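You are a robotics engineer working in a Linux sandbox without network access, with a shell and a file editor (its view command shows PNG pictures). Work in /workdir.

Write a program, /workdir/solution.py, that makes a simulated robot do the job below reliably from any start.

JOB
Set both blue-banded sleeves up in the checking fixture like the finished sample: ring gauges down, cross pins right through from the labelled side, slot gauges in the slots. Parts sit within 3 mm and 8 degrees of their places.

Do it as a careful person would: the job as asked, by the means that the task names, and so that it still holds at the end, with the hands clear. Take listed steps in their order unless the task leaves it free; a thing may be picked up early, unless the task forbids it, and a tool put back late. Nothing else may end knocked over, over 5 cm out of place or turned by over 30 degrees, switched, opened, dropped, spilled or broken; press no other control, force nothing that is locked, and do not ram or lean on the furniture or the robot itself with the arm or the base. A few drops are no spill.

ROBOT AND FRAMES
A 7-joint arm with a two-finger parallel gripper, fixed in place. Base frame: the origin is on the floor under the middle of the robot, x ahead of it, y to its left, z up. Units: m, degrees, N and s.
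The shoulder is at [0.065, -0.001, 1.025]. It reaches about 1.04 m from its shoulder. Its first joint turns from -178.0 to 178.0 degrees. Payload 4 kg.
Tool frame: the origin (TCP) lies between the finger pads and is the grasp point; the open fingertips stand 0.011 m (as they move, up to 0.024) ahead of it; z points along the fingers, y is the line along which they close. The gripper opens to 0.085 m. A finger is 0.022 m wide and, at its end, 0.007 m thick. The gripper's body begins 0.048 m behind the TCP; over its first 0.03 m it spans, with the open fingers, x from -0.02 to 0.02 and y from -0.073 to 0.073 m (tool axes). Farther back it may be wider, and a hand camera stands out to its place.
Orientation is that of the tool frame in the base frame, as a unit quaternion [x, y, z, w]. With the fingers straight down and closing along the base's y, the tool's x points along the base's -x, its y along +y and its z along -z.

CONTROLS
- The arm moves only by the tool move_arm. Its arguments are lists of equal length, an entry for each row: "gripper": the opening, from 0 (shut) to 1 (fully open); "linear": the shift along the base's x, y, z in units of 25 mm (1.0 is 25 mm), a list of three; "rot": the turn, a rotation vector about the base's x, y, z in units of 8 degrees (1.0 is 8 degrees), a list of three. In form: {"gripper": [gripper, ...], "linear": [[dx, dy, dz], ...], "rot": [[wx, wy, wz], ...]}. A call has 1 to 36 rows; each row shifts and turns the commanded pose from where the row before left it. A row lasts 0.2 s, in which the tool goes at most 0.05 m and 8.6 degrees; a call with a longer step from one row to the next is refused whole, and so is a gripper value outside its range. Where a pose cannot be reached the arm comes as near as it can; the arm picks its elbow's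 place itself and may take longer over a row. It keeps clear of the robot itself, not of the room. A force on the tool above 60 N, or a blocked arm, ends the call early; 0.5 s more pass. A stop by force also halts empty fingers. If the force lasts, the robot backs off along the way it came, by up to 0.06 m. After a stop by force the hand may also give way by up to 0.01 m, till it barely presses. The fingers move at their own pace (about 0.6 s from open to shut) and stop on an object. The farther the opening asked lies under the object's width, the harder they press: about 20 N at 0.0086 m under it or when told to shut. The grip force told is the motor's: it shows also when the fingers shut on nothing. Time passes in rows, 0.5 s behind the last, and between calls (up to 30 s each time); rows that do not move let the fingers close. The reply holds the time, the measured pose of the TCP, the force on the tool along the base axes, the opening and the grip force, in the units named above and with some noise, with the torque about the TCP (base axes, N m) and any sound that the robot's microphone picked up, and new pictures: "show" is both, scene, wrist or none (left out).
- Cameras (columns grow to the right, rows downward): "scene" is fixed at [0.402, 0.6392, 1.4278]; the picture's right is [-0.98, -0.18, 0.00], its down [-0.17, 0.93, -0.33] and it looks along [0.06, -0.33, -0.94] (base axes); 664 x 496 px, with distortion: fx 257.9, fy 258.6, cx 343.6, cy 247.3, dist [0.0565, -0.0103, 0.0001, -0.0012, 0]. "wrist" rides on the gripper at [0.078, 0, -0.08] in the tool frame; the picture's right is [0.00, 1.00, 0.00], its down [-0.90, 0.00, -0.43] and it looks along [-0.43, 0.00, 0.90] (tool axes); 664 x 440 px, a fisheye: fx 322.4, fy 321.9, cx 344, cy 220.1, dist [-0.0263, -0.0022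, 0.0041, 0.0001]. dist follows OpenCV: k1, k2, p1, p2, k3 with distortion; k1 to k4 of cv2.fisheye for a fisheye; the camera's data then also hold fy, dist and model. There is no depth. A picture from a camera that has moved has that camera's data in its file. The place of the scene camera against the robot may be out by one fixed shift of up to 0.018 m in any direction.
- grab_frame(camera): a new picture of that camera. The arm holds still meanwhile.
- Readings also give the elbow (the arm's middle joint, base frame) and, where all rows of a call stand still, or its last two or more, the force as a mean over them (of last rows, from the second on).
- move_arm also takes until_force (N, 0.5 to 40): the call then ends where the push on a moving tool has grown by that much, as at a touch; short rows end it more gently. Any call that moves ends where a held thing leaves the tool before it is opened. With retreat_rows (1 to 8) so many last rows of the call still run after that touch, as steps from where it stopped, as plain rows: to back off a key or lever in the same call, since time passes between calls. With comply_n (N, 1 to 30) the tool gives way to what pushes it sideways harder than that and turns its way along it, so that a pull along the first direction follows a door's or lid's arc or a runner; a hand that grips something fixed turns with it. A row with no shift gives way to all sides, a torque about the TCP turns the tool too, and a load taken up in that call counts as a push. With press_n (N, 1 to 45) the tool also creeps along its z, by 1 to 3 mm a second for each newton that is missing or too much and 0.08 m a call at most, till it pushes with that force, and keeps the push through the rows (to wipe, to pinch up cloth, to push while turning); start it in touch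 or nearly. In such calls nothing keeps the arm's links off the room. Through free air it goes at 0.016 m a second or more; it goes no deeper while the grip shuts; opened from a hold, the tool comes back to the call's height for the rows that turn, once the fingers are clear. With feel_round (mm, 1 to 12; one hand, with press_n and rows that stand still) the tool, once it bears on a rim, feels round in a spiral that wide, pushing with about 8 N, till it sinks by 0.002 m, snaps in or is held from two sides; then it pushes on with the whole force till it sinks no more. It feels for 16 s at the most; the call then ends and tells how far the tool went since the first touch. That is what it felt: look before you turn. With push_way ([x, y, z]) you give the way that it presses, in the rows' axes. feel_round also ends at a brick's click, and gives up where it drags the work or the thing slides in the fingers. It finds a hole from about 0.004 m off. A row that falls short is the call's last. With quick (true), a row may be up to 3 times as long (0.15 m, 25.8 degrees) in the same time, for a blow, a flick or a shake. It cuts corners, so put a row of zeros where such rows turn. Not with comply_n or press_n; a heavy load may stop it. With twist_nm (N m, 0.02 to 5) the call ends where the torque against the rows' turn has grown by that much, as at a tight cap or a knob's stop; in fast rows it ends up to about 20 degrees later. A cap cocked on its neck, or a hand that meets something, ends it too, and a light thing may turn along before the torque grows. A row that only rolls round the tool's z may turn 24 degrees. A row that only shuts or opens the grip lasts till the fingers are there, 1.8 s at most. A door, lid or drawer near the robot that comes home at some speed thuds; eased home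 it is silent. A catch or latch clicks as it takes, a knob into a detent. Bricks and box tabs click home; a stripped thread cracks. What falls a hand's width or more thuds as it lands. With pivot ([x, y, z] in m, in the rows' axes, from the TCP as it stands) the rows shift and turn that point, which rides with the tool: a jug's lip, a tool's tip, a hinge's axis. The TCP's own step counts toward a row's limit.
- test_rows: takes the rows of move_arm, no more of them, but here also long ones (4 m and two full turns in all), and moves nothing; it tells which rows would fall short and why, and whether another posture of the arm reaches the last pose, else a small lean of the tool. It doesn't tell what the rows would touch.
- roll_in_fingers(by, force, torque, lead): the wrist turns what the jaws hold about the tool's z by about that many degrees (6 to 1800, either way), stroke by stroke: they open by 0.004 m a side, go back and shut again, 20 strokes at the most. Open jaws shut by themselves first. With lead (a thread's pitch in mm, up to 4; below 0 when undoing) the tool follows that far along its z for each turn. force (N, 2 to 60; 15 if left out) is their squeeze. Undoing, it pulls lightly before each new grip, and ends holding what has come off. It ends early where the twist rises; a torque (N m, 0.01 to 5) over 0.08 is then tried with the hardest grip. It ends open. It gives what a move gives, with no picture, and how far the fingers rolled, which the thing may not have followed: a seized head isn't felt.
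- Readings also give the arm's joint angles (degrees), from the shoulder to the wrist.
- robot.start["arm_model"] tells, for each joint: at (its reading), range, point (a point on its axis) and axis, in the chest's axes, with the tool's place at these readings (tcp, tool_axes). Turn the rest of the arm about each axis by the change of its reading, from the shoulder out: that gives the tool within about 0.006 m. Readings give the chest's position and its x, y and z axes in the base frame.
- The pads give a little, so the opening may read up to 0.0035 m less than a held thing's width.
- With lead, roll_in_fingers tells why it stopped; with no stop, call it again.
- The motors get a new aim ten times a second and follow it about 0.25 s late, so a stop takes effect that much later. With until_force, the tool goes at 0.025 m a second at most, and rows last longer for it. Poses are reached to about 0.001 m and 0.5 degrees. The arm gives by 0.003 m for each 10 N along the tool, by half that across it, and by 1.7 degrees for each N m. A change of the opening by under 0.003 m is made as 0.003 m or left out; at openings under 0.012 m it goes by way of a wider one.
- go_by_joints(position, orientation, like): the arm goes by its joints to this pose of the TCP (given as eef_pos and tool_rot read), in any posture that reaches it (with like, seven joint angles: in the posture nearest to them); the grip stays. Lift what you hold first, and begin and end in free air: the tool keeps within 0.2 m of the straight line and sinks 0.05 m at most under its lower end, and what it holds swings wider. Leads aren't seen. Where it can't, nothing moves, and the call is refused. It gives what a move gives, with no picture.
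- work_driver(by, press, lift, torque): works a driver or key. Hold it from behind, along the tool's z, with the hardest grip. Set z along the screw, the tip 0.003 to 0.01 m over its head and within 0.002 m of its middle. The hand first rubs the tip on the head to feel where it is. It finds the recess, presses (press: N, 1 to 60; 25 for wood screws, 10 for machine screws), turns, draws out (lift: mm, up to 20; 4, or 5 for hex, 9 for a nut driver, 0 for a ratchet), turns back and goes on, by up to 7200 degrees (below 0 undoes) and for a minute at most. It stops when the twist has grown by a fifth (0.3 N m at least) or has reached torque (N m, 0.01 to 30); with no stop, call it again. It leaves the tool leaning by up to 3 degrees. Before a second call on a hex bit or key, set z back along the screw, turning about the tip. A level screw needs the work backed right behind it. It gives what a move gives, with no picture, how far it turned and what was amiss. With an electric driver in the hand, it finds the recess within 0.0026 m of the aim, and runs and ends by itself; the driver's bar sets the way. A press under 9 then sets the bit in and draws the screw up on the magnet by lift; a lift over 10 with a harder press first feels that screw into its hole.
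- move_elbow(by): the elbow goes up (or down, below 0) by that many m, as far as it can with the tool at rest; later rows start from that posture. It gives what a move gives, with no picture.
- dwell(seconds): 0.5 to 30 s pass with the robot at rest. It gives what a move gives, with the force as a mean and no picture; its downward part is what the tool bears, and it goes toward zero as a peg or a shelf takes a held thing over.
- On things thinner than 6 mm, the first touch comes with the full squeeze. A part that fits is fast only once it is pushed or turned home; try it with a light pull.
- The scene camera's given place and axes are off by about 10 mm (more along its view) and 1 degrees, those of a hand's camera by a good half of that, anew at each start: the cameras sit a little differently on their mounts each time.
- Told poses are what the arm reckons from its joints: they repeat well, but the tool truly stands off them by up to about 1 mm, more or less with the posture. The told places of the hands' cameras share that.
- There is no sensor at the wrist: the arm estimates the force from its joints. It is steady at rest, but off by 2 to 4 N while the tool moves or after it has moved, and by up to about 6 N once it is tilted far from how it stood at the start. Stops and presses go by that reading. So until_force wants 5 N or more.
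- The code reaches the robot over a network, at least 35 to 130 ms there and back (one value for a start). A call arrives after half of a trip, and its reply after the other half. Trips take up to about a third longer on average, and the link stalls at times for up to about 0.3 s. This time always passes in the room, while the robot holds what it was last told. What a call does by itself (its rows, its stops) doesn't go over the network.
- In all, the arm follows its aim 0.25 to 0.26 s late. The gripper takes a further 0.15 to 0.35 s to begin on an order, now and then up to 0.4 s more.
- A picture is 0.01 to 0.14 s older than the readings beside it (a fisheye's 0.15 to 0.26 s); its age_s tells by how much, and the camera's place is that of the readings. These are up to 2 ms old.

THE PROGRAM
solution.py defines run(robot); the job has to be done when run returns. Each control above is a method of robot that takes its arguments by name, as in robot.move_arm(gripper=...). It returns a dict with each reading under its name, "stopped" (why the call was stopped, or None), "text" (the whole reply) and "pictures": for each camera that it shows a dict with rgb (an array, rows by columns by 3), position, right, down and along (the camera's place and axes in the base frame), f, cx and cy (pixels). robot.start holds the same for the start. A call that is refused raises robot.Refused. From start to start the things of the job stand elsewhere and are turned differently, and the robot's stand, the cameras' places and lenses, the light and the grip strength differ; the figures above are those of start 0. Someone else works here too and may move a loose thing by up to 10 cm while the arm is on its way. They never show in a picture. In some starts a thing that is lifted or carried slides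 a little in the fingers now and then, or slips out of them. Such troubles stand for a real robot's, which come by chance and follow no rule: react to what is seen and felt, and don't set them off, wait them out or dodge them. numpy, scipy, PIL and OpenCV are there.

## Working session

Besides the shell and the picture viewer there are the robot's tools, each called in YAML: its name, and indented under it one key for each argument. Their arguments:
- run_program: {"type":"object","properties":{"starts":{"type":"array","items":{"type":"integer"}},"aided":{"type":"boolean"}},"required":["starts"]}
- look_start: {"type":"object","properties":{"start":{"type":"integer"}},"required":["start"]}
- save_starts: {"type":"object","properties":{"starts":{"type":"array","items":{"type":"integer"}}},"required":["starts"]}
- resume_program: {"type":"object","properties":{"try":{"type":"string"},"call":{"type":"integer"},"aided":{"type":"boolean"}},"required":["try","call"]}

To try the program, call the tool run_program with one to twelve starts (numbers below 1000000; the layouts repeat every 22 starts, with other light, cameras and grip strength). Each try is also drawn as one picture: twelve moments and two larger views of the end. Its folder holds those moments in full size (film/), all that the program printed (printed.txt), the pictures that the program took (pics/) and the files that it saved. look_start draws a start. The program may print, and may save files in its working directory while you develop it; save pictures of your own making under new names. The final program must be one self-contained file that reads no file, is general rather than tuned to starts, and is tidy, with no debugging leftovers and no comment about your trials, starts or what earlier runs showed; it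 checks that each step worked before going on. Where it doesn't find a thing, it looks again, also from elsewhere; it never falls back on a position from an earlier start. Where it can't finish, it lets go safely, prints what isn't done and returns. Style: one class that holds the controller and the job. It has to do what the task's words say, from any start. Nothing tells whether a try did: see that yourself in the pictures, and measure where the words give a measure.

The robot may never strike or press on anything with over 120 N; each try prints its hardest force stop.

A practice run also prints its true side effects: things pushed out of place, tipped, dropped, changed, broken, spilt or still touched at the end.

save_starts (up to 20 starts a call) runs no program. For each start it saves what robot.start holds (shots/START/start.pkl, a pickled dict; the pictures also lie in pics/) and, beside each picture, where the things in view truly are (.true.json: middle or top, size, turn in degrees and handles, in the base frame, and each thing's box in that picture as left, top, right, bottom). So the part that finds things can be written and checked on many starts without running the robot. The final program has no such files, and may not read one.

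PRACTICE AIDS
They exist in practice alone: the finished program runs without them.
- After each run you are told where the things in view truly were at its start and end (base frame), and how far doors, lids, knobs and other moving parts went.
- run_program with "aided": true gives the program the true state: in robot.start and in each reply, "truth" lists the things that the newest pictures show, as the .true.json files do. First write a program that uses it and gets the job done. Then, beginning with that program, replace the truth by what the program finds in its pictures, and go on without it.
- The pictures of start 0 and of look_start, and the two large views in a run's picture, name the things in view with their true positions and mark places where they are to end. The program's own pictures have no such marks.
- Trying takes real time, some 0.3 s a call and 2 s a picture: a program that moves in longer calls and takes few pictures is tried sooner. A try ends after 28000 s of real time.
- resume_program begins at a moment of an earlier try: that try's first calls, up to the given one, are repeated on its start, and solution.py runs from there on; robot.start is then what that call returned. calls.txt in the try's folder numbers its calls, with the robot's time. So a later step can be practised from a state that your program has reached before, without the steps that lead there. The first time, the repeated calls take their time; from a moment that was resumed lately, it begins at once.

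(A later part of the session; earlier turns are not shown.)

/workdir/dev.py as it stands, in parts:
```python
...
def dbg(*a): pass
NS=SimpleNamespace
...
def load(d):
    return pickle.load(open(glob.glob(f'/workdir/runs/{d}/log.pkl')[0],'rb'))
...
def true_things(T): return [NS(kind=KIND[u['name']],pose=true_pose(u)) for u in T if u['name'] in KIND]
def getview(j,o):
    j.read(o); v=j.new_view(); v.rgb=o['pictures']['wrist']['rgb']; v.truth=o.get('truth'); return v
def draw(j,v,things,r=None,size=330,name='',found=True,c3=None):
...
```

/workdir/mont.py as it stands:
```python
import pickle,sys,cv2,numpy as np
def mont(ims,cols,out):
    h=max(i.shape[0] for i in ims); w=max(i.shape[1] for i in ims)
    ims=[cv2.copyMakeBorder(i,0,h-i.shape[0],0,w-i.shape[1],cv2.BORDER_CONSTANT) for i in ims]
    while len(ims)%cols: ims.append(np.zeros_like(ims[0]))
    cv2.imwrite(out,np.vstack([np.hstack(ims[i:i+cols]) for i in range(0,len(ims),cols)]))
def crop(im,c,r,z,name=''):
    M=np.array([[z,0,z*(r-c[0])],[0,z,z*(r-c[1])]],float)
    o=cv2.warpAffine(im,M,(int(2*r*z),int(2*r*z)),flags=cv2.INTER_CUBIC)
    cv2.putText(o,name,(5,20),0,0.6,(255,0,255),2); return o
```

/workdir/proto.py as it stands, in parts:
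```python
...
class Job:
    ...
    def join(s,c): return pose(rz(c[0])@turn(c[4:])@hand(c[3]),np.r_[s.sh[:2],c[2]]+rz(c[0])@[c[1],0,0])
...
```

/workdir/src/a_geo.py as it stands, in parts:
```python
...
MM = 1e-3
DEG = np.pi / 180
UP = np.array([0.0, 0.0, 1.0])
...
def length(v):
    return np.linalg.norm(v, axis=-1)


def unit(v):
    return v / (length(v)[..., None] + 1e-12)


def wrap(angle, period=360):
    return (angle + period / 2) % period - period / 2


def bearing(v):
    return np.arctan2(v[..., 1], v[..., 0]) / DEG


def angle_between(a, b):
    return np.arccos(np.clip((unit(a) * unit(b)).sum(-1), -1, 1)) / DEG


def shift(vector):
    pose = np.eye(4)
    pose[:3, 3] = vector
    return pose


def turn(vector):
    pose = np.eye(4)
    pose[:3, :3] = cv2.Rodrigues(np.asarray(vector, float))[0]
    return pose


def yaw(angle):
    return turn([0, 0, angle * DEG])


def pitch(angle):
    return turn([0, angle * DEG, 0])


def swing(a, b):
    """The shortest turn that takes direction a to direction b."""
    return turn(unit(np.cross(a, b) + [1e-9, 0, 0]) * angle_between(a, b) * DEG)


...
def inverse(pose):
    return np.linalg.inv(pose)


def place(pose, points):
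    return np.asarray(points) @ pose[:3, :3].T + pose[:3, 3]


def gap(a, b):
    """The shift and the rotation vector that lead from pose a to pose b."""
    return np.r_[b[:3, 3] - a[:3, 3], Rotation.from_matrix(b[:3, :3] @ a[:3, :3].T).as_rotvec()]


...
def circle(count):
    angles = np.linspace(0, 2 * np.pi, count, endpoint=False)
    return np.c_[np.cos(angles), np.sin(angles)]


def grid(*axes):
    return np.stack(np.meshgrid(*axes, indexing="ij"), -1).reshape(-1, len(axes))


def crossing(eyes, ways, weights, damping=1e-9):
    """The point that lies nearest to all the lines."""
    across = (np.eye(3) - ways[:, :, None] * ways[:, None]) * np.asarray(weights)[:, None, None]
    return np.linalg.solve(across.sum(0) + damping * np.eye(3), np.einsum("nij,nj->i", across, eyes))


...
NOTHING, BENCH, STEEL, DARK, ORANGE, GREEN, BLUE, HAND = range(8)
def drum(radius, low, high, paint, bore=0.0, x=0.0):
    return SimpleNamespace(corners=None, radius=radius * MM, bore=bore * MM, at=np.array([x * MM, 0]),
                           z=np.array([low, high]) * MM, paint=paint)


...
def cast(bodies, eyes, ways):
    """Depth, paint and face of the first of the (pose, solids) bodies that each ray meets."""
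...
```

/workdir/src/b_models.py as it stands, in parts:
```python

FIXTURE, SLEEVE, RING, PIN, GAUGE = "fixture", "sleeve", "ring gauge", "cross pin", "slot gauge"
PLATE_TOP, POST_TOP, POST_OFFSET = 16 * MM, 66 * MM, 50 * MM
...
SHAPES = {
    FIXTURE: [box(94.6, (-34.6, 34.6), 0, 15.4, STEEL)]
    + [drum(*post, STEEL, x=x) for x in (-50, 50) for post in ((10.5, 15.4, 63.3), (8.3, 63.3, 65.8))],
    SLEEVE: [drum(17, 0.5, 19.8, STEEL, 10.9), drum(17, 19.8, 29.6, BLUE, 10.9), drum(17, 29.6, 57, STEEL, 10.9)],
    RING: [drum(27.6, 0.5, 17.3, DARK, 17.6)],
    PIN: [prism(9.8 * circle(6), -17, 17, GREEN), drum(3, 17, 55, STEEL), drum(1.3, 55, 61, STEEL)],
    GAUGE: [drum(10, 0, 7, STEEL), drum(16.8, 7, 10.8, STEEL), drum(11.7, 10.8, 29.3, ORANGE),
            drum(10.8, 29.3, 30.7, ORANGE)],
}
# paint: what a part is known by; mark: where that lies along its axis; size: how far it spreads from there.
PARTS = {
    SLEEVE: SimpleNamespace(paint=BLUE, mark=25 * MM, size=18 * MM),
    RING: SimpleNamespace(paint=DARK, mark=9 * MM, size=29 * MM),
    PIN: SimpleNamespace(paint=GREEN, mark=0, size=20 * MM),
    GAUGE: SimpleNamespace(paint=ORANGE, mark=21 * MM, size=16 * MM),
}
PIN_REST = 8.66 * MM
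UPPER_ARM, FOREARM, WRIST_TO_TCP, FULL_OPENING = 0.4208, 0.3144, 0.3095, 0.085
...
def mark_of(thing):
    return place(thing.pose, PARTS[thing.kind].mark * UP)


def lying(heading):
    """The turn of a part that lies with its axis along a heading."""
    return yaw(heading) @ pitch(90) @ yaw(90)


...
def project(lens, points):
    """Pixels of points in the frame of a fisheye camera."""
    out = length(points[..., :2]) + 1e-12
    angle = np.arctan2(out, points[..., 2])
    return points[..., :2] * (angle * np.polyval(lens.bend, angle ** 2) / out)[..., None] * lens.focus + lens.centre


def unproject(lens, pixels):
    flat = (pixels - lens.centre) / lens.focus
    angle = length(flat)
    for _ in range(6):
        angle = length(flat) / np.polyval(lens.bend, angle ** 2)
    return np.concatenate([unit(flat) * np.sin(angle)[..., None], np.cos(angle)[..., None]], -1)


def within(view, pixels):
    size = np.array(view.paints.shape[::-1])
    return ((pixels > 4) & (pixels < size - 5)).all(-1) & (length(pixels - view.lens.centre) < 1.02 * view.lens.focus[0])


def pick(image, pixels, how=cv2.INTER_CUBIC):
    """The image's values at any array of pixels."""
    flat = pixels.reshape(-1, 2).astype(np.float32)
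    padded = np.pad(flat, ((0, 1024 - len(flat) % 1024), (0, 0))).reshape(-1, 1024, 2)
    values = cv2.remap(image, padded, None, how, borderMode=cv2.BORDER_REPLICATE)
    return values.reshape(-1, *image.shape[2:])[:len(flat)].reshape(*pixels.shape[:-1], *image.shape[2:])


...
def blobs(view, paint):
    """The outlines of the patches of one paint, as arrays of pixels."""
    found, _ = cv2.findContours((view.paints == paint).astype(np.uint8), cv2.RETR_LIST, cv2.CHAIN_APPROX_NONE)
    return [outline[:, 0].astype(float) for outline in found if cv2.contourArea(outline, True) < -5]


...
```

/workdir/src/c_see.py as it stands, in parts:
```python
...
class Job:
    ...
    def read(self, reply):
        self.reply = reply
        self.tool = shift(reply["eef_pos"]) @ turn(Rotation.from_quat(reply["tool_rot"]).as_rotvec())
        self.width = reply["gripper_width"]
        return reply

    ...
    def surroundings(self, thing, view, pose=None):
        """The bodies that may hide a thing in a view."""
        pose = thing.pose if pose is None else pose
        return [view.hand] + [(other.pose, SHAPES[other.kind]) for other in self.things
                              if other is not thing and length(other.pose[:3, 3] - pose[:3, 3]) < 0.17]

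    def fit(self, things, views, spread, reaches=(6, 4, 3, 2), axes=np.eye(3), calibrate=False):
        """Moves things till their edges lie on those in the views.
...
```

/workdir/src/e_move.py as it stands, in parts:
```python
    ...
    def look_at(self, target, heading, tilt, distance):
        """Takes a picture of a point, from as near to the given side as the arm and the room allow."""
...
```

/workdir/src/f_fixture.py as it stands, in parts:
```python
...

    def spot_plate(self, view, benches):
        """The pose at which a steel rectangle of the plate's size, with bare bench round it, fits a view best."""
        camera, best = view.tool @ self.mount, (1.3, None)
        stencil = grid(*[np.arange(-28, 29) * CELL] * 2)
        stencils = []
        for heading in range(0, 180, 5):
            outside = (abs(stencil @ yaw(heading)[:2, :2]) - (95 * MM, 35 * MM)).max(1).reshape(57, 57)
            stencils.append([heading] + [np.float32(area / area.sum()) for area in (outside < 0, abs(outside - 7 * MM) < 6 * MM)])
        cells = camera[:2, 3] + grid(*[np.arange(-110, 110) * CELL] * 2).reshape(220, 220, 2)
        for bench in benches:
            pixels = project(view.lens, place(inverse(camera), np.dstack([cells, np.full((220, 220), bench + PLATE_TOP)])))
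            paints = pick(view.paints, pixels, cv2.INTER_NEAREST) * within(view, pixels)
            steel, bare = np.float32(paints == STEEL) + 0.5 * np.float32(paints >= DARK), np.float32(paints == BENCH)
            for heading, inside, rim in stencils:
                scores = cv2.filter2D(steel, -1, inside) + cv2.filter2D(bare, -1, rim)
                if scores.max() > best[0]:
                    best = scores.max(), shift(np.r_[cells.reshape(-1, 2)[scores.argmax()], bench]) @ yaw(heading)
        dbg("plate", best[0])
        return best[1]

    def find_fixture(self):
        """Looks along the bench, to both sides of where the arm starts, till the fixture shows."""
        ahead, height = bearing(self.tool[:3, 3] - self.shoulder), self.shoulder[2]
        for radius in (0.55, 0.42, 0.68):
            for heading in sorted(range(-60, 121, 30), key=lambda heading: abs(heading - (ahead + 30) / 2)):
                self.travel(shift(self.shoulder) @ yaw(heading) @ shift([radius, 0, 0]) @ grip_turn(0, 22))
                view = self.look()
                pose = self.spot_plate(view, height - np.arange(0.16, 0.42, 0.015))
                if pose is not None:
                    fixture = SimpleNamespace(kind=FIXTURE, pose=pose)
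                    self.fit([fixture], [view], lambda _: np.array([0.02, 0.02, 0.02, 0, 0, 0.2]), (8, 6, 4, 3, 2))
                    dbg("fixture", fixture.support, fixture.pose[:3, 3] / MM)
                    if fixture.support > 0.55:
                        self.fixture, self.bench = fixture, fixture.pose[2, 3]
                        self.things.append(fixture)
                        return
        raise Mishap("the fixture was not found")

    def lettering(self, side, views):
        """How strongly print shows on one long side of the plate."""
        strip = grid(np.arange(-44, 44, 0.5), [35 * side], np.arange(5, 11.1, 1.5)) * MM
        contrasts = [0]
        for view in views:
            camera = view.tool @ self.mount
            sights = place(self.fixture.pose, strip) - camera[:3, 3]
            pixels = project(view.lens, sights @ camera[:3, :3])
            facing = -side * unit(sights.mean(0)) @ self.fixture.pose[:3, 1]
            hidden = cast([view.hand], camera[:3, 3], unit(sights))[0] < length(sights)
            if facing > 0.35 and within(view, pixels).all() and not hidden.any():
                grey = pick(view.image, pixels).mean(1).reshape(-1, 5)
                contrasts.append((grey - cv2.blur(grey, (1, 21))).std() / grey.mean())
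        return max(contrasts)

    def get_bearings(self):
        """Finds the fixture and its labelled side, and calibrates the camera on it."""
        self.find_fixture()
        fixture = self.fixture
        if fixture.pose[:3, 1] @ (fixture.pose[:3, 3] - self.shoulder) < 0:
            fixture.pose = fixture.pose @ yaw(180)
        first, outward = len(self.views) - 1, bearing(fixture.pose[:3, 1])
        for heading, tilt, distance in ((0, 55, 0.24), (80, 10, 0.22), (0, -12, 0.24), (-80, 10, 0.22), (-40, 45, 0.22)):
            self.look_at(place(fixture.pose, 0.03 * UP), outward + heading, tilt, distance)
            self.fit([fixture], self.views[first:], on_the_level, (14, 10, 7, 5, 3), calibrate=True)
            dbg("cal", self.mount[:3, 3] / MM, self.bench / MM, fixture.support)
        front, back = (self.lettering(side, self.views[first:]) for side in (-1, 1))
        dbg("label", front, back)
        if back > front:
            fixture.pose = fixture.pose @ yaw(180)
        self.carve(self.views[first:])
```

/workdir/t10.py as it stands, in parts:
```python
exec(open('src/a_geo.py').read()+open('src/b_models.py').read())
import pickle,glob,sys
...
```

View /workdir/v/a.png

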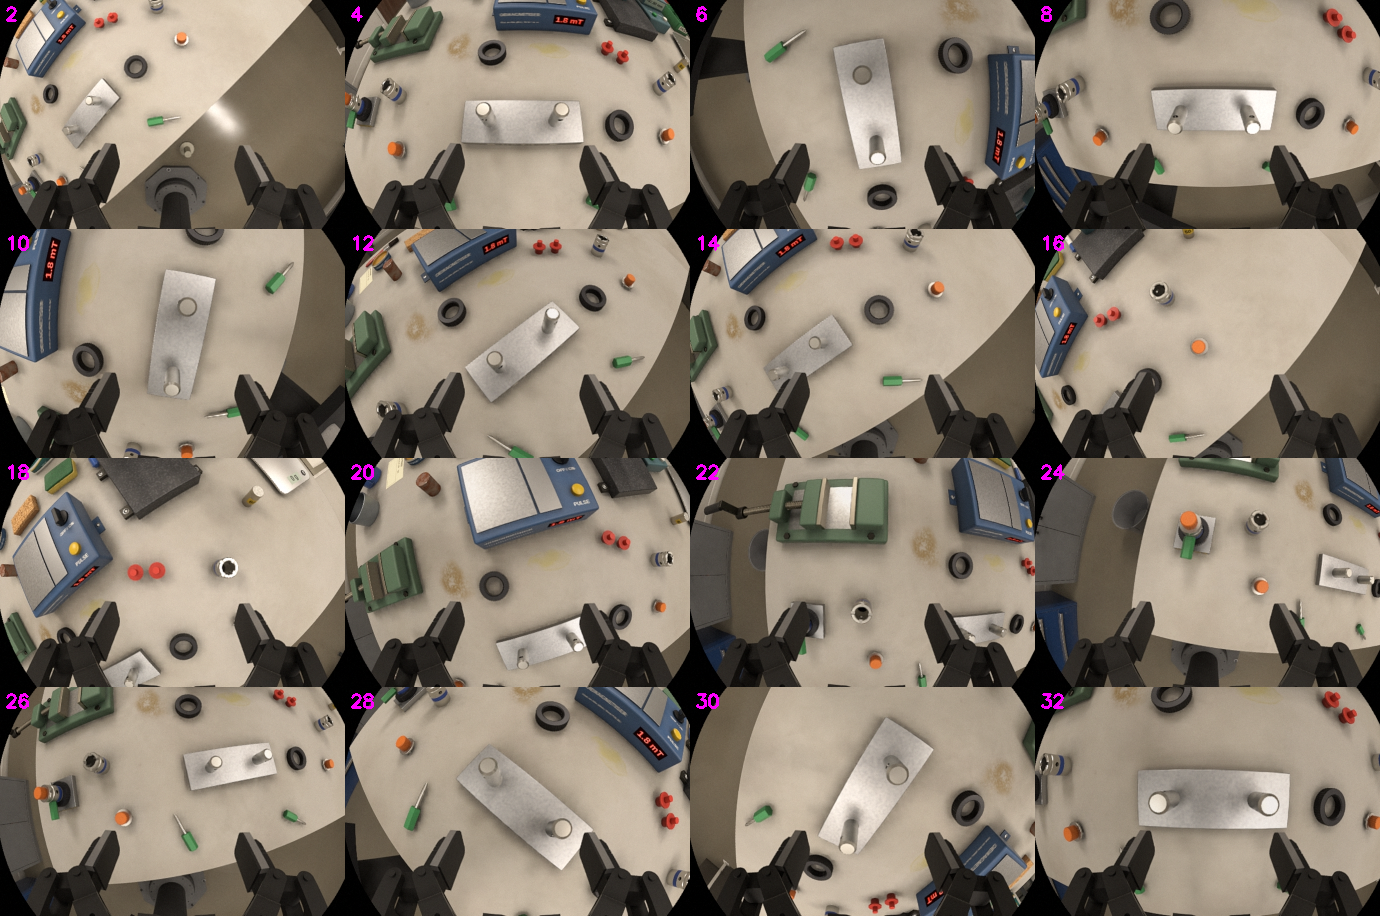

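```bash
cd /workdir && python3 - <<'E'
s=open('src/f_fixture.py').read()
a=s.index("    def spot_plate"); b=s.index("    def find_fixture")
s=s[:a]+'''    def spot_plate(self, view, benches):
        """The pose at which a steel rectangle of the plate's size, with bare bench round it, fits a view best."""
        camera, best, step = view.tool @ self.mount, (1.3, None), 0.01
        for heading in range(0, 180, 4):
            ways = place(yaw(heading), grid(*[np.arange(-130, 130) * step] * 2, [-1]))
            pixels = project(view.lens, ways @ camera[:3, :3])
            paints = (pick(view.paints, pixels, cv2.INTER_NEAREST) * within(view, pixels)).reshape(260, 260)
            steel, bare = np.float32(paints == STEEL) + 0.5 * np.float32(paints > STEEL), np.float32(paints == BENCH)
            for bench in benches:
                depth = camera[2, 3] - bench - PLATE_TOP
                inner, outer = (np.rint(np.array(size) / depth / step).astype(int) for size in ((0.07, 0.19), (0.1, 0.22)))
                rim = cv2.blur(bare, outer) * outer.prod() - cv2.blur(bare, inner) * inner.prod()
                scores = cv2.blur(steel, inner) + rim / (outer.prod() - inner.prod())
                if scores.max() > best[0]:
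                    best = scores.max(), shift(camera[:3, 3] + depth * ways[scores.argmax()] - PLATE_TOP * UP) @ yaw(heading)
        dbg("plate", best[0])
        return best[1]

'''+s[b:]
s=s.replace("facing > 0.35","facing > 0.25")
s=s.replace('''        for heading, tilt, distance in ((0, 55, 0.24), (80, 10, 0.22), (0, -12, 0.24), (-80, 10, 0.22), (-40, 45, 0.22)):
            self.look_at(place(fixture.pose, 0.03 * UP), outward + heading, tilt, distance)
''','''        for y, heading, tilt in ((-0.07, 0, 45), (0, 80, 10), (0.04, 0, -10), (0, -80, 10), (0, -40, 45)):
            self.look_at(place(fixture.pose, [0, y, 0.03]), outward + heading, tilt, 0.22)
''')
open('src/f_fixture.py','w').write(s)
s=open('src/b_models.py').read()
s=s.replace('''FIXTURE, SLEEVE, RING, PIN, GAUGE = "fixture", "sleeve", "ring gauge", "cross pin", "slot gauge"''','''FIXTURE, SAMPLE, SLEEVE, RING, PIN, GAUGE = "fixture", "sample", "sleeve", "ring gauge", "cross pin", "slot gauge"''')
s=s.replace('''            drum(10.8, 29.3, 30.7, ORANGE)],
''','''            drum(10.8, 29.3, 30.7, ORANGE)],
    SAMPLE: [drum(36, 0, 16, STEEL), drum(28, 16, 34, DARK), drum(17, 34, 46, BLUE), drum(17, 46, 78, STEEL),
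             drum(11.7, 78, 97.5, ORANGE)],
''')
s=s.replace('''    GAUGE: SimpleNamespace(paint=ORANGE, mark=21 * MM, size=16 * MM),
''','''    GAUGE: SimpleNamespace(paint=ORANGE, mark=21 * MM, size=16 * MM),
    SAMPLE: SimpleNamespace(paint=ORANGE, mark=88 * MM, size=16 * MM),
''')
open('src/b_models.py','w').write(s)
E
cat > src/d_find.py <<'E'

    def sightlines(self, thing, views):
        """Rays round a part's mark from every view: whether each shows the part's paint, and what else it meets."""
        part, centre = PARTS[thing.kind], mark_of(thing)
        disc = grid(*[np.linspace(-1, 1, 26)] * 2, [0])
        disc = 1.4 * part.size * disc[length(disc) < 1]
        rays = [np.zeros((0, 10))]
        for number, view in enumerate(views):
            camera = view.tool @ self.mount
            eye = camera[:3, 3]
            ways = unit(centre - eye + place(swing(UP, centre - eye), disc))
            pixels = project(view.lens, ways @ camera[:3, :3])
            if length(centre - eye) < 0.5 and within(view, pixels).mean() > 0.5:
                free, met, _ = cast(self.surroundings(thing, view), eye, ways)
                excused = met != NOTHING if part.paint == DARK else met == part.paint
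                shown = pick(view.paints, pixels, cv2.INTER_NEAREST) == part.paint
                rays.append(np.c_[np.tile(np.r_[number, eye], (len(ways), 1)), ways, free, shown, excused][within(view, pixels)])
        rays = np.concatenate(rays)
        return SimpleNamespace(view=rays[:, 0], eyes=rays[:, 1:4], ways=rays[:, 4:7], free=rays[:, 7],
                               shown=rays[:, 8] > 0, excused=rays[:, 9] > 0)

    def overlap(self, kind, pose, rays, presumed=0):
        """How well a part's paint covers what the rays show (0 to 1), and a shift that would centre it better.

        With little paint in sight the answer tends to the presumed one.
        """
        depth, paint, _ = cast([(pose, SHAPES[kind])], rays.eyes, rays.ways)
        due = (paint == PARTS[kind].paint) & (depth <= rays.free)
        shown = rays.shown & (due | ~rays.excused)
        offsets, ways, weights = [np.zeros(3)], [UP], [0]
        for number in np.unique(rays.view):
            a, b = due & (rays.view == number), shown & (rays.view == number)
            if a.any() and b.any():
                offsets.append((rays.ways[b].mean(0) - rays.ways[a].mean(0)) * depth[a].mean())
                ways.append(unit(rays.ways[a].mean(0)))
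                weights.append(min(a.sum(), b.sum()))
        likeness = ((due & shown).sum() + 25 * presumed) / ((due | shown).sum() + 25)
        return likeness, crossing(np.array(offsets), np.array(ways), weights, 3)

    def likeness(self, thing, views, presumed=0):
        return self.overlap(thing.kind, thing.pose, self.sightlines(thing, views), presumed)[0]

    def spots(self, kind, views, any_way):
        """Points where a part's mark may be: patches of its paint and size, at its resting height or seen twice."""
        part, sights = PARTS[kind], []
        for view in views:
            camera = view.tool @ self.mount
            patches = [unproject(view.lens, outline) @ camera[:3, :3].T for outline in blobs(view, part.paint)]
            sights.append([(camera[:3, 3], unit(ways.mean(0)), length(ways - ways.mean(0)).max()) for ways in patches])
        if any_way:
            groups = [(a, b) for first, second in combinations(sights, 2) for a in first for b in second
                      if a[1] @ b[1] < np.cos(10 * DEG)]
        else:
            groups = [(sight,) for of_view in sights for sight in of_view]
        points = []
        for group in groups:
            eyes, ways, spreads = map(np.array, zip(*group))
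            rest = self.bench + (PIN_REST if kind == PIN else part.mark)
            point = crossing(eyes, ways, [1, 1]) if any_way else eyes[0] + ways[0] * (rest - eyes[0, 2]) / ways[0, 2]
            far = ((point - eyes) * ways).sum(1)
            sizes, miss = far * spreads / part.size, length(eyes + far[:, None] * ways - point).sum()
            if (-0.01 < point[2] - self.bench < 0.11 and miss < 0.7 * part.size and far.max() < 0.5
                    and 0.55 < sizes.min() and sizes.max() < 1.3):
                points.append((miss + 0.02 * far.mean(), point))
        distinct = []
        for _, point in sorted(points, key=lambda entry: entry[0]):
            if all(length(point - other) > 0.7 * part.size for other in distinct):
                distinct.append(point)
        return distinct

    def recognise(self, kind, point, views, any_way):
        """The part whose mark lies near a point, in the pose that explains the views best; None if none does."""
        turns = [lying(heading) for heading in range(0, 180, 15)] if kind == PIN else [np.eye(4)]
        if any_way:
            turns += [lying(heading) @ turn([slope * DEG, 0, 0]) for slope in (0, 25, 55)
                      for heading in range(0, 360 if slope else 180, 20 if slope < 50 else 45)]
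        to_foot = shift(-PARTS[kind].mark * UP)
        rays = self.sightlines(SimpleNamespace(kind=kind, pose=shift(point) @ to_foot), views)
        trials = []
        for rotation in turns:
            pose = shift(point) @ rotation @ to_foot
            for _ in range(3):
                likeness, better = self.overlap(kind, pose, rays)
                pose = shift(better * [1, 1, any_way]) @ pose
            trials.append((likeness, pose))
        trials.sort(key=lambda trial: -trial[0])
        poses = [pose for likeness, pose in trials[:4 if any_way else 1] if likeness > 0.25]
        if kind == PIN or (any_way and kind != RING):
            poses += [pose @ inverse(to_foot) @ pitch(180) @ to_foot for pose in poses]
        things = [SimpleNamespace(kind=kind, pose=pose) for pose in poses]
        for thing in things:
            self.fit([thing], views, anyhow if any_way else on_the_level, (6, 4, 3, 2))
            thing.likeness = self.likeness(thing, views)
            thing.score = thing.likeness + thing.support
        return max(things, key=lambda thing: thing.score, default=None)

    def sleeve_turn(self, sleeve, views):
        """The angle about a sleeve's axis at which its four holes and slots lie, and how clearly they show."""
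        angles = np.arange(0, 360, 1.5)
        outward = np.c_[circle(len(angles)), np.zeros(len(angles))]
        holes, slots = np.zeros((2, 2, len(angles)))
        for view in views:
            camera = inverse(sleeve.pose) @ view.tool @ self.mount
            eye, others = camera[:3, 3], [(inverse(sleeve.pose) @ pose, solids) for pose, solids in self.surroundings(sleeve, view)]

            def greys(radii, heights):
                points = np.array([radius * outward + height * UP for radius in radii for height in heights]) * MM - eye
                pixels = project(view.lens, points @ camera[:3, :3])
                middle = points.mean(0)
                clear = within(view, pixels).all(0) & (cast(others, eye, unit(middle))[0] > length(middle) + MM)
                return np.log(np.maximum(pick(view.image, pixels).mean(2), 0) + 0.15).mean(0), clear / length(middle) ** 2, unit(middle)

            (hole, weight, sight), (wall, _, _) = greys([17], (35.5, 37, 38.5)), greys([17], (31.5, 42.5))
            weight *= np.clip(-(sight * outward).sum(1) - 0.15, 0, 1)
            dark = sum(np.roll(wall - hole, k) for k in range(-6, 7)) / 13
            holes += dark * weight, weight
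            top, weight, sight = greys((12.7, 13.5, 14.3, 15.1), [58])
            weight *= np.clip(-sight[:, 2] - 0.3, 0, 1)
            edge = abs(np.roll(top, 1) - np.roll(top, -1))
            slots += np.sqrt(np.roll(edge, 7) * np.roll(edge, -7)) * weight, weight
        return [total.reshape(4, -1).sum(0) / (weight.reshape(4, -1).sum(0) + 3) for total, weight in (holes, slots)]
E
cat >> src/b_models.py <<'E'

def anyhow(_):
    return np.array([5 * MM] * 3 + [10 * DEG] * 3)

E
cat > t15.py <<'E'
from dev import *
import dev
def bearings(d):
    L=load(d); j=Job(NS(start=L[0][2])); V=[getview(j,o) for n,kw,o in L[1:] if o.get('pictures')]
    t=time.time(); p=j.spot_plate(V[0],j.shoulder[2]-np.arange(0.16,0.42,0.015)); t=time.time()-t
    f=NS(kind=FIXTURE,pose=p); j.fit([f],V[:1],lambda _:np.array([.02,.02,.02,0,0,.2]),(8,6,4,3,2)); j.fixture=f; j.bench=f.pose[2,3]; j.things=[f]
    if f.pose[:3,1]@(f.pose[:3,3]-j.shoulder)<0: f.pose=f.pose@yaw(180)
    for k in (2,4,6): j.fit([f],V[:k],on_the_level,(14,10,7,5,3),calibrate=True)
    T={}
    for v in V[:13]:
        for u in v.truth or []: T[(u['name'],tuple(u['centre']))]=u
    print(d,'plate t',round(t,1),j.mount[:3,3]*1e3,round(j.bench*1e3,2),'label',[round(j.lettering(s,V[:6]),3) for s in(-1,1)])
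    return j,V,true_things(T.values()),T
if __name__=='__main__':
  for d in sys.argv[1:]:
    j,V,TT,T=bearings(d); t0=time.time(); W=V[:13]
    for kind in [SAMPLE,SLEEVE,RING,PIN,GAUGE]:
        S=j.spots(kind,W,False); R=[j.recognise(kind,p,W,False) for p in S]; R=sorted([r for r in R if r],key=lambda r:-r.score); out=[]; seen=[]
        for r in R:
            if any(length(mark_of(r)-mark_of(q))<0.02 for q in seen): continue
            seen.append(r)
            t=min([t for t in TT if t.kind==kind or kind==SAMPLE],key=lambda t:length(t.pose[:3,3]-r.pose[:3,3]))
            out.append('%.2f+%.2f e%.1f a%.0f'%(r.likeness,r.support,length(t.pose[:3,3]-r.pose[:3,3])*1e3,angle_between(t.pose[:3,2],r.pose[:3,2])))
            if kind==SLEEVE and r.score>1:
                h,s=j.sleeve_turn(r,W); out[-1]+=' [%.1f %.2f %.1f %.2f]'%(wrap(h.argmax()*1.5+bearing(r.pose[:3,0])-bearing(t.pose[:3,0]),90),h.max()-np.median(h),wrap(s.argmax()*1.5+bearing(r.pose[:3,0])-bearing(t.pose[:3,0]),90),s.max()-np.median(s))
        if kind==SAMPLE: j.things+=seen[:1]
        print('  ',kind[:6],len(S),' | '.join(out))
    print('  t',round(time.time()-t0,1))
E
python3 t15.py 009_start{0,9,12,13}
```

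```text
009_start0 plate t 1.3 [ 67.9   -0.74 -77.57] 734.68 label [np.float32(0.06), np.float32(0.009)]
   sample 23 0.88+0.65 e84.6 a0 | 0.34+0.07 e305.2 a0
   sleeve 8 0.61+0.72 e0.6 a0 [-0.5 0.22 -0.5 0.04] | 0.54+0.73 e0.5 a0 [-0.5 0.42 2.5 0.01]
   ring g 31 0.78+0.87 e0.9 a0 | 0.62+0.78 e1.1 a0 | 0.38+0.19 e45.3 a0 | 0.29+0.26 e330.3 a0 | 0.31+0.22 e212.4 a0 | 0.33+0.17 e171.9 a0 | 0.49+0.00 e531.5 a0 | 0.29+0.12 e106.0 a0 | 0.31+0.00 e215.4 a0 | 0.00+0.30 e485.9 a0
   cross  11 0.79+0.68 e1.1 a2 | 0.76+0.66 e0.6 a0 | 0.22+0.13 e402.8 a127
   slot g 8 0.78+0.75 e0.9 a0 | 0.55+0.81 e0.6 a0 | 0.36+0.19 e555.4 a0
  t 10.8
009_start9 plate t 1.3 [ 80.9   -5.13 -89.51] 734.84 label [0, np.float32(0.018)]
   sample 24 0.77+0.64 e134.9 a0
   sleeve 18 0.61+0.65 e1.7 a0 [-0.0 0.34 1.5 0.04]
   ring g 35 0.78+0.74 e2.5 a0 | 0.76+0.74 e3.2 a0 | 0.41+0.40 e179.1 a0 | 0.46+0.32 e230.5 a0 | 0.43+0.23 e140.0 a0 | 0.31+0.27 e340.5 a0 | 0.31+0.19 e164.6 a0 | 0.31+0.18 e127.5 a0 | 0.25+0.23 e205.1 a0 | 0.23+0.20 e253.4 a0 | 0.25+0.17 e154.7 a0
   cross  15 0.58+0.73 e4.6 a1 | 0.65+0.65 e0.5 a2 | 0.29+0.19 e333.8 a52 | 0.22+0.19 e310.1 a116
   slot g 7 0.67+0.73 e3.7 a0 | 0.60+0.74 e0.8 a0 | 0.23+0.33 e453.2 a0 | 0.33+0.20 e428.5 a0
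  t 14.2
009_start12 plate t 1.2 [ 76.06   2.36 -78.06] 735.29 label [0, np.float32(0.014)]
   sample 26 0.66+0.63 e136.7 a0
   sleeve 13 0.57+0.69 e1.9 a0 [-1.0 0.39 0.5 0.04]
   ring g 33 0.79+0.84 e1.1 a0 | 0.78+0.84 e1.2 a0 | 0.47+0.28 e277.7 a0 | 0.41+0.29 e198.2 a0 | 0.39+0.23 e163.1 a0 | 0.29+0.33 e321.0 a0 | 0.47+0.15 e298.6 a0 | 0.40+0.20 e176.6 a0 | 0.29+0.23 e283.6 a0 | 0.29+0.15 e200.2 a0 | 0.02+0.18 e222.9 a0
   cross  11 0.74+0.66 e0.9 a1 | 0.65+0.62 e0.8 a1
   slot g 10 0.75+0.76 e1.4 a0 | 0.69+0.77 e0.7 a0 | 0.22+0.35 e429.7 a0 | 0.32+0.21 e443.8 a0
  t 11.3
009_start13 plate t 1.2 [ 74.01  -0.44 -78.88] 734.8 label [0, np.float32(0.013)]
   sample 22 0.85+0.65 e116.1 a0
   sleeve 21 0.65+0.73 e1.0 a0 [-0.0 0.50 -1.5 0.04] | 0.39+0.71 e0.5 a0 [1.0 0.43 -0.5 0.06]
   ring g 49 0.81+0.88 e0.4 a0 | 0.74+0.88 e0.5 a0 | 0.46+0.25 e298.3 a0 | 0.37+0.27 e318.5 a0 | 0.41+0.18 e292.8 a0 | 0.38+0.18 e141.1 a0 | 0.26+0.28 e279.9 a0 | 0.43+0.11 e231.7 a0 | 0.30+0.15 e251.6 a0 | 0.25+0.19 e151.1 a0 | 0.26+0.12 e180.0 a0
   cross  12 0.72+0.73 e1.0 a0 | 0.52+0.64 e1.3 a0
   slot g 8 0.87+0.77 e0.3 a0 | 0.76+0.81 e0.3 a0 | 0.37+0.15 e472.7 a0 | 0.19+0.31 e500.9 a0
  t 12.0
```

```bash
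cd /workdir && cat > t16.py <<'E'
from t15 import *
j,V,TT,T=bearings('009_start9')
ims=[]
j.things=TT
s=[t for t in TT if t.kind==SLEEVE]; r=[t for t in TT if t.kind==PIN]
for t in s+r[:1]:
  n=0
  for i,v in enumerate(V[:13]):
    cam=v.tool@j.mount; px=project(v.lens,place(inverse(cam),t.pose[:3,3]))
    if within(v,px) and n<6 and length(t.pose[:3,3]-cam[:3,3])<.45: n+=1; ims.append(draw(j,v,[t],size=220,name='%d %.2f'%(i,j.likeness(t,[v]))))
mont(ims,6,'v/a.png')
for i,v in enumerate(V):
    f=NS(kind=FIXTURE,pose=j.fixture.pose); j.things=[]; j.fit([f],[v],on_the_level); print(i,gap(j.fixture.pose,f.pose)[[0,1,5]]*[1e3,1e3,57.3],round(f.support,2))
E
python3 t16.py
```

```text
009_start9 plate t 1.2 [ 80.9   -5.13 -89.51] 734.84 label [0, np.float32(0.018)]
0 [-0.01 -0.04 -0.01] 0.92
1 [-0.37  0.55 -0.04] 0.81
2 [-0.02  0.01 -0.03] 0.89
3 [ 0.11 -0.11  0.05] 0.85
4 [ 0.1   0.16 -0.02] 0.86
5 [-0.54 -1.03 -0.05] 0.77
6 [-1.93  0.41  0.16] 0.8
7 [0. 0. 0.] 0.0
8 [0. 0. 0.] 0.0
9 [-0.06 -1.98 -0.07] 0.93
10 [ 3.21 -1.91  0.11] 0.78
11 [2.73 0.74 0.2 ] 0.9
12 [0.08 0.26 0.08] 0.85
13 [ 0.4  -0.08 -0.03] 0.78
14 [ 0.11  0.25 -0.01] 0.82
15 [-0.22  0.13 -0.1 ] 0.88
16 [-0.03 -0.17 -0.16] 0.76
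```

View /workdir/v/a.png

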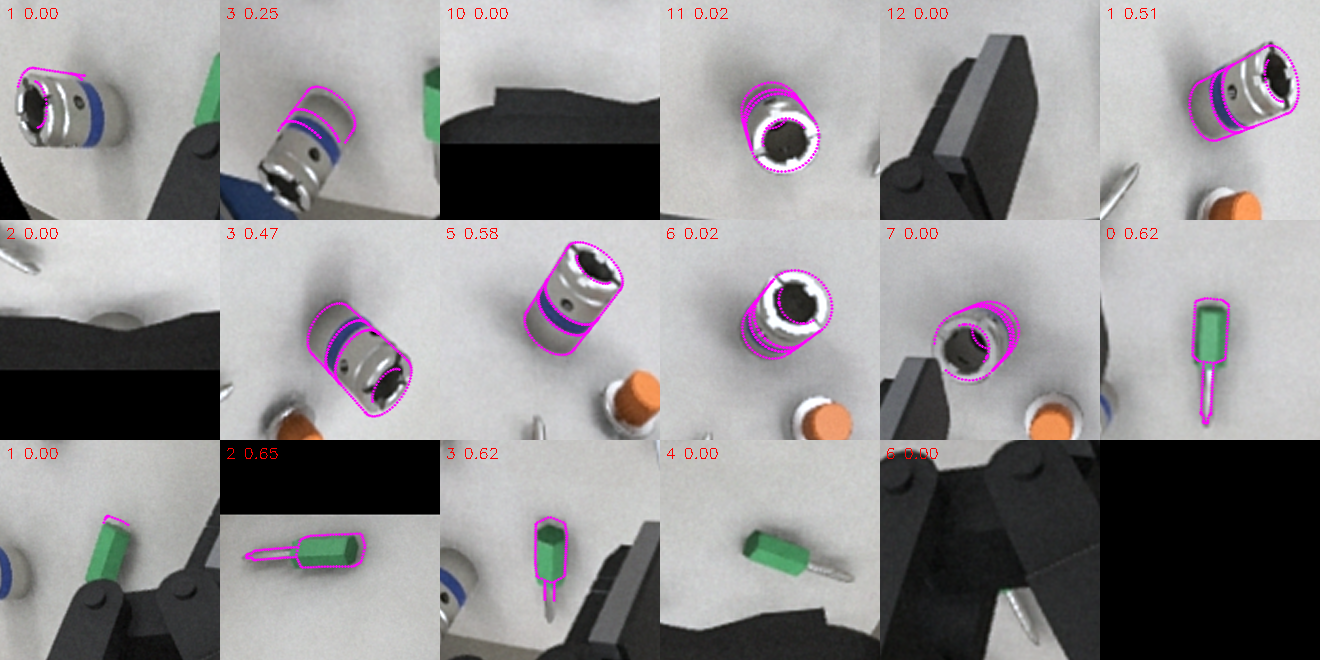

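```bash
cd /workdir && cat > t17.py <<'E'
from t15 import *
for d in ['009_start9','009_start0','009_start12','009_start13']:
    j,V,TT,T=bearings(d); M0=j.mount
    j.things=[j.fixture]+[t for t in TT if t.kind!=FIXTURE]; P0=[t.pose for t in j.things]
    j.fit(j.things,V,on_the_level,(8,6,4,3,2),calibrate=True)
    print('  all:',gap(M0,j.mount)*np.repeat([1e3,57.3],3),round(j.bench*1e3,2),np.array([length(gap(a,t.pose)[:2])*1e3 for a,t in zip(P0,j.things)]).round(1),np.array([t.support for t in j.things]))
    e=[]
    for i,v in enumerate(V):
        f=NS(kind=FIXTURE,pose=j.fixture.pose); j.things=[]; j.fit([f],[v],on_the_level); e.append(length(gap(j.fixture.pose,f.pose)[:2])*1e3)
    print('  ',np.round(e,1))
E
python3 t17.py
cat > t18.py <<'E'
from dev import *
L=load('004_start1'); j=Job(NS(start=L[0][1]))
W,P,st,DIM=pickle.load(open('cal2.pkl','rb')); j.mount=st.M
ims=[]
for n,o in L[-4:]:
    v=getview(j,o); cam=v.tool@j.mount; px=grid(np.arange(664),np.arange(440)).astype(float)
    m=(cast([v.hand],cam[:3,3],unproject(v.lens,px)@cam[:3,:3].T)[1]>0).reshape(664,440).T
    im=np.clip(v.rgb[:,:,::-1].astype(float)**0.7*5.5,0,255).astype(np.uint8).copy(); cv2.drawContours(im,cv2.findContours(m.astype(np.uint8),cv2.RETR_LIST,cv2.CHAIN_APPROX_NONE)[0],-1,(255,0,255),1); ims.append(im[200:])
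    print(o['gripper_width'])
mont(ims,2,'v/a.png')
E
python3 t18.py
```

```text
009_start9 plate t 1.3 [ 80.9   -5.13 -89.51] 734.84 label [0, np.float32(0.018)]
  all: [-0.98  0.02  0.2  -0.12  0.21  0.38] 735.19 [0.1 1.7 1.7 3.3 2.5 1.9 2.  0.5 1.5] [0.81 0.87 0.78 0.78 0.86 0.87 0.77 0.72 0.83]
   [0.2 0.7 0.2 0.2 0.4 1.  0.9 0.  0.  0.5 1.  0.7 0.3 0.2 0.4 0.3 0.1]
009_start0 plate t 1.2 [ 67.9   -0.74 -77.57] 734.68 label [np.float32(0.06), np.float32(0.009)]
  all: [ 0.11 -0.45  0.16 -0.05 -0.07 -0.05] 734.88 [0.2 0.9 0.3 1.  0.6 0.7 0.2 0.7 0.7] [0.78 0.88 0.74 0.68 0.83 0.82 0.74 0.63 0.79]
   [0.3 0.5 0.3 0.2 0.4 0.1 0.8 0.4 0.9 0.6 0.  0.  0.2 0.1 0.1 0.1 0.1]
009_start12 plate t 1.2 [ 76.06   2.36 -78.06] 735.29 label [0, np.float32(0.014)]
  all: [-0.23  0.06  0.16 -0.08  0.02  0.25] 735.82 [0.2 0.7 1.  1.5 1.  0.6 0.4 1.3 0.2] [0.82 0.9  0.77 0.68 0.84 0.9  0.73 0.65 0.81]
   [0.3 0.3 0.2 0.1 0.2 0.2 0.8 0.7 0.4 0.8 0.7 0.1 0.4 0.3 0.2 0.3 0.3]
009_start13 plate t 1.2 [ 74.01  -0.44 -78.88] 734.8 label [0, np.float32(0.013)]
  all: [-0.15  0.5  -0.01  0.15  0.03 -0.04] 735.05 [0.1 0.5 0.7 1.4 0.1 0.7 0.2 0.7 0.8] [0.83 0.9  0.74 0.66 0.85 0.9  0.76 0.73 0.82]
   [0.3 0.3 0.1 0.  0.  0.2 0.6 0.7 0.2 0.2 2.3 0.8 0.5 0.3 0.2 0.1 0.2]Traceback (most recent call last):
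  File "/workdir/t18.py", line 2, in <module>
    L=load('004_start1'); j=Job(NS(start=L[0][1]))
                            ~~~^^^^^^^^^^^^^^^^^^^
  File "<string>", line 387, in __init__
KeyError: 'arm_model'
```

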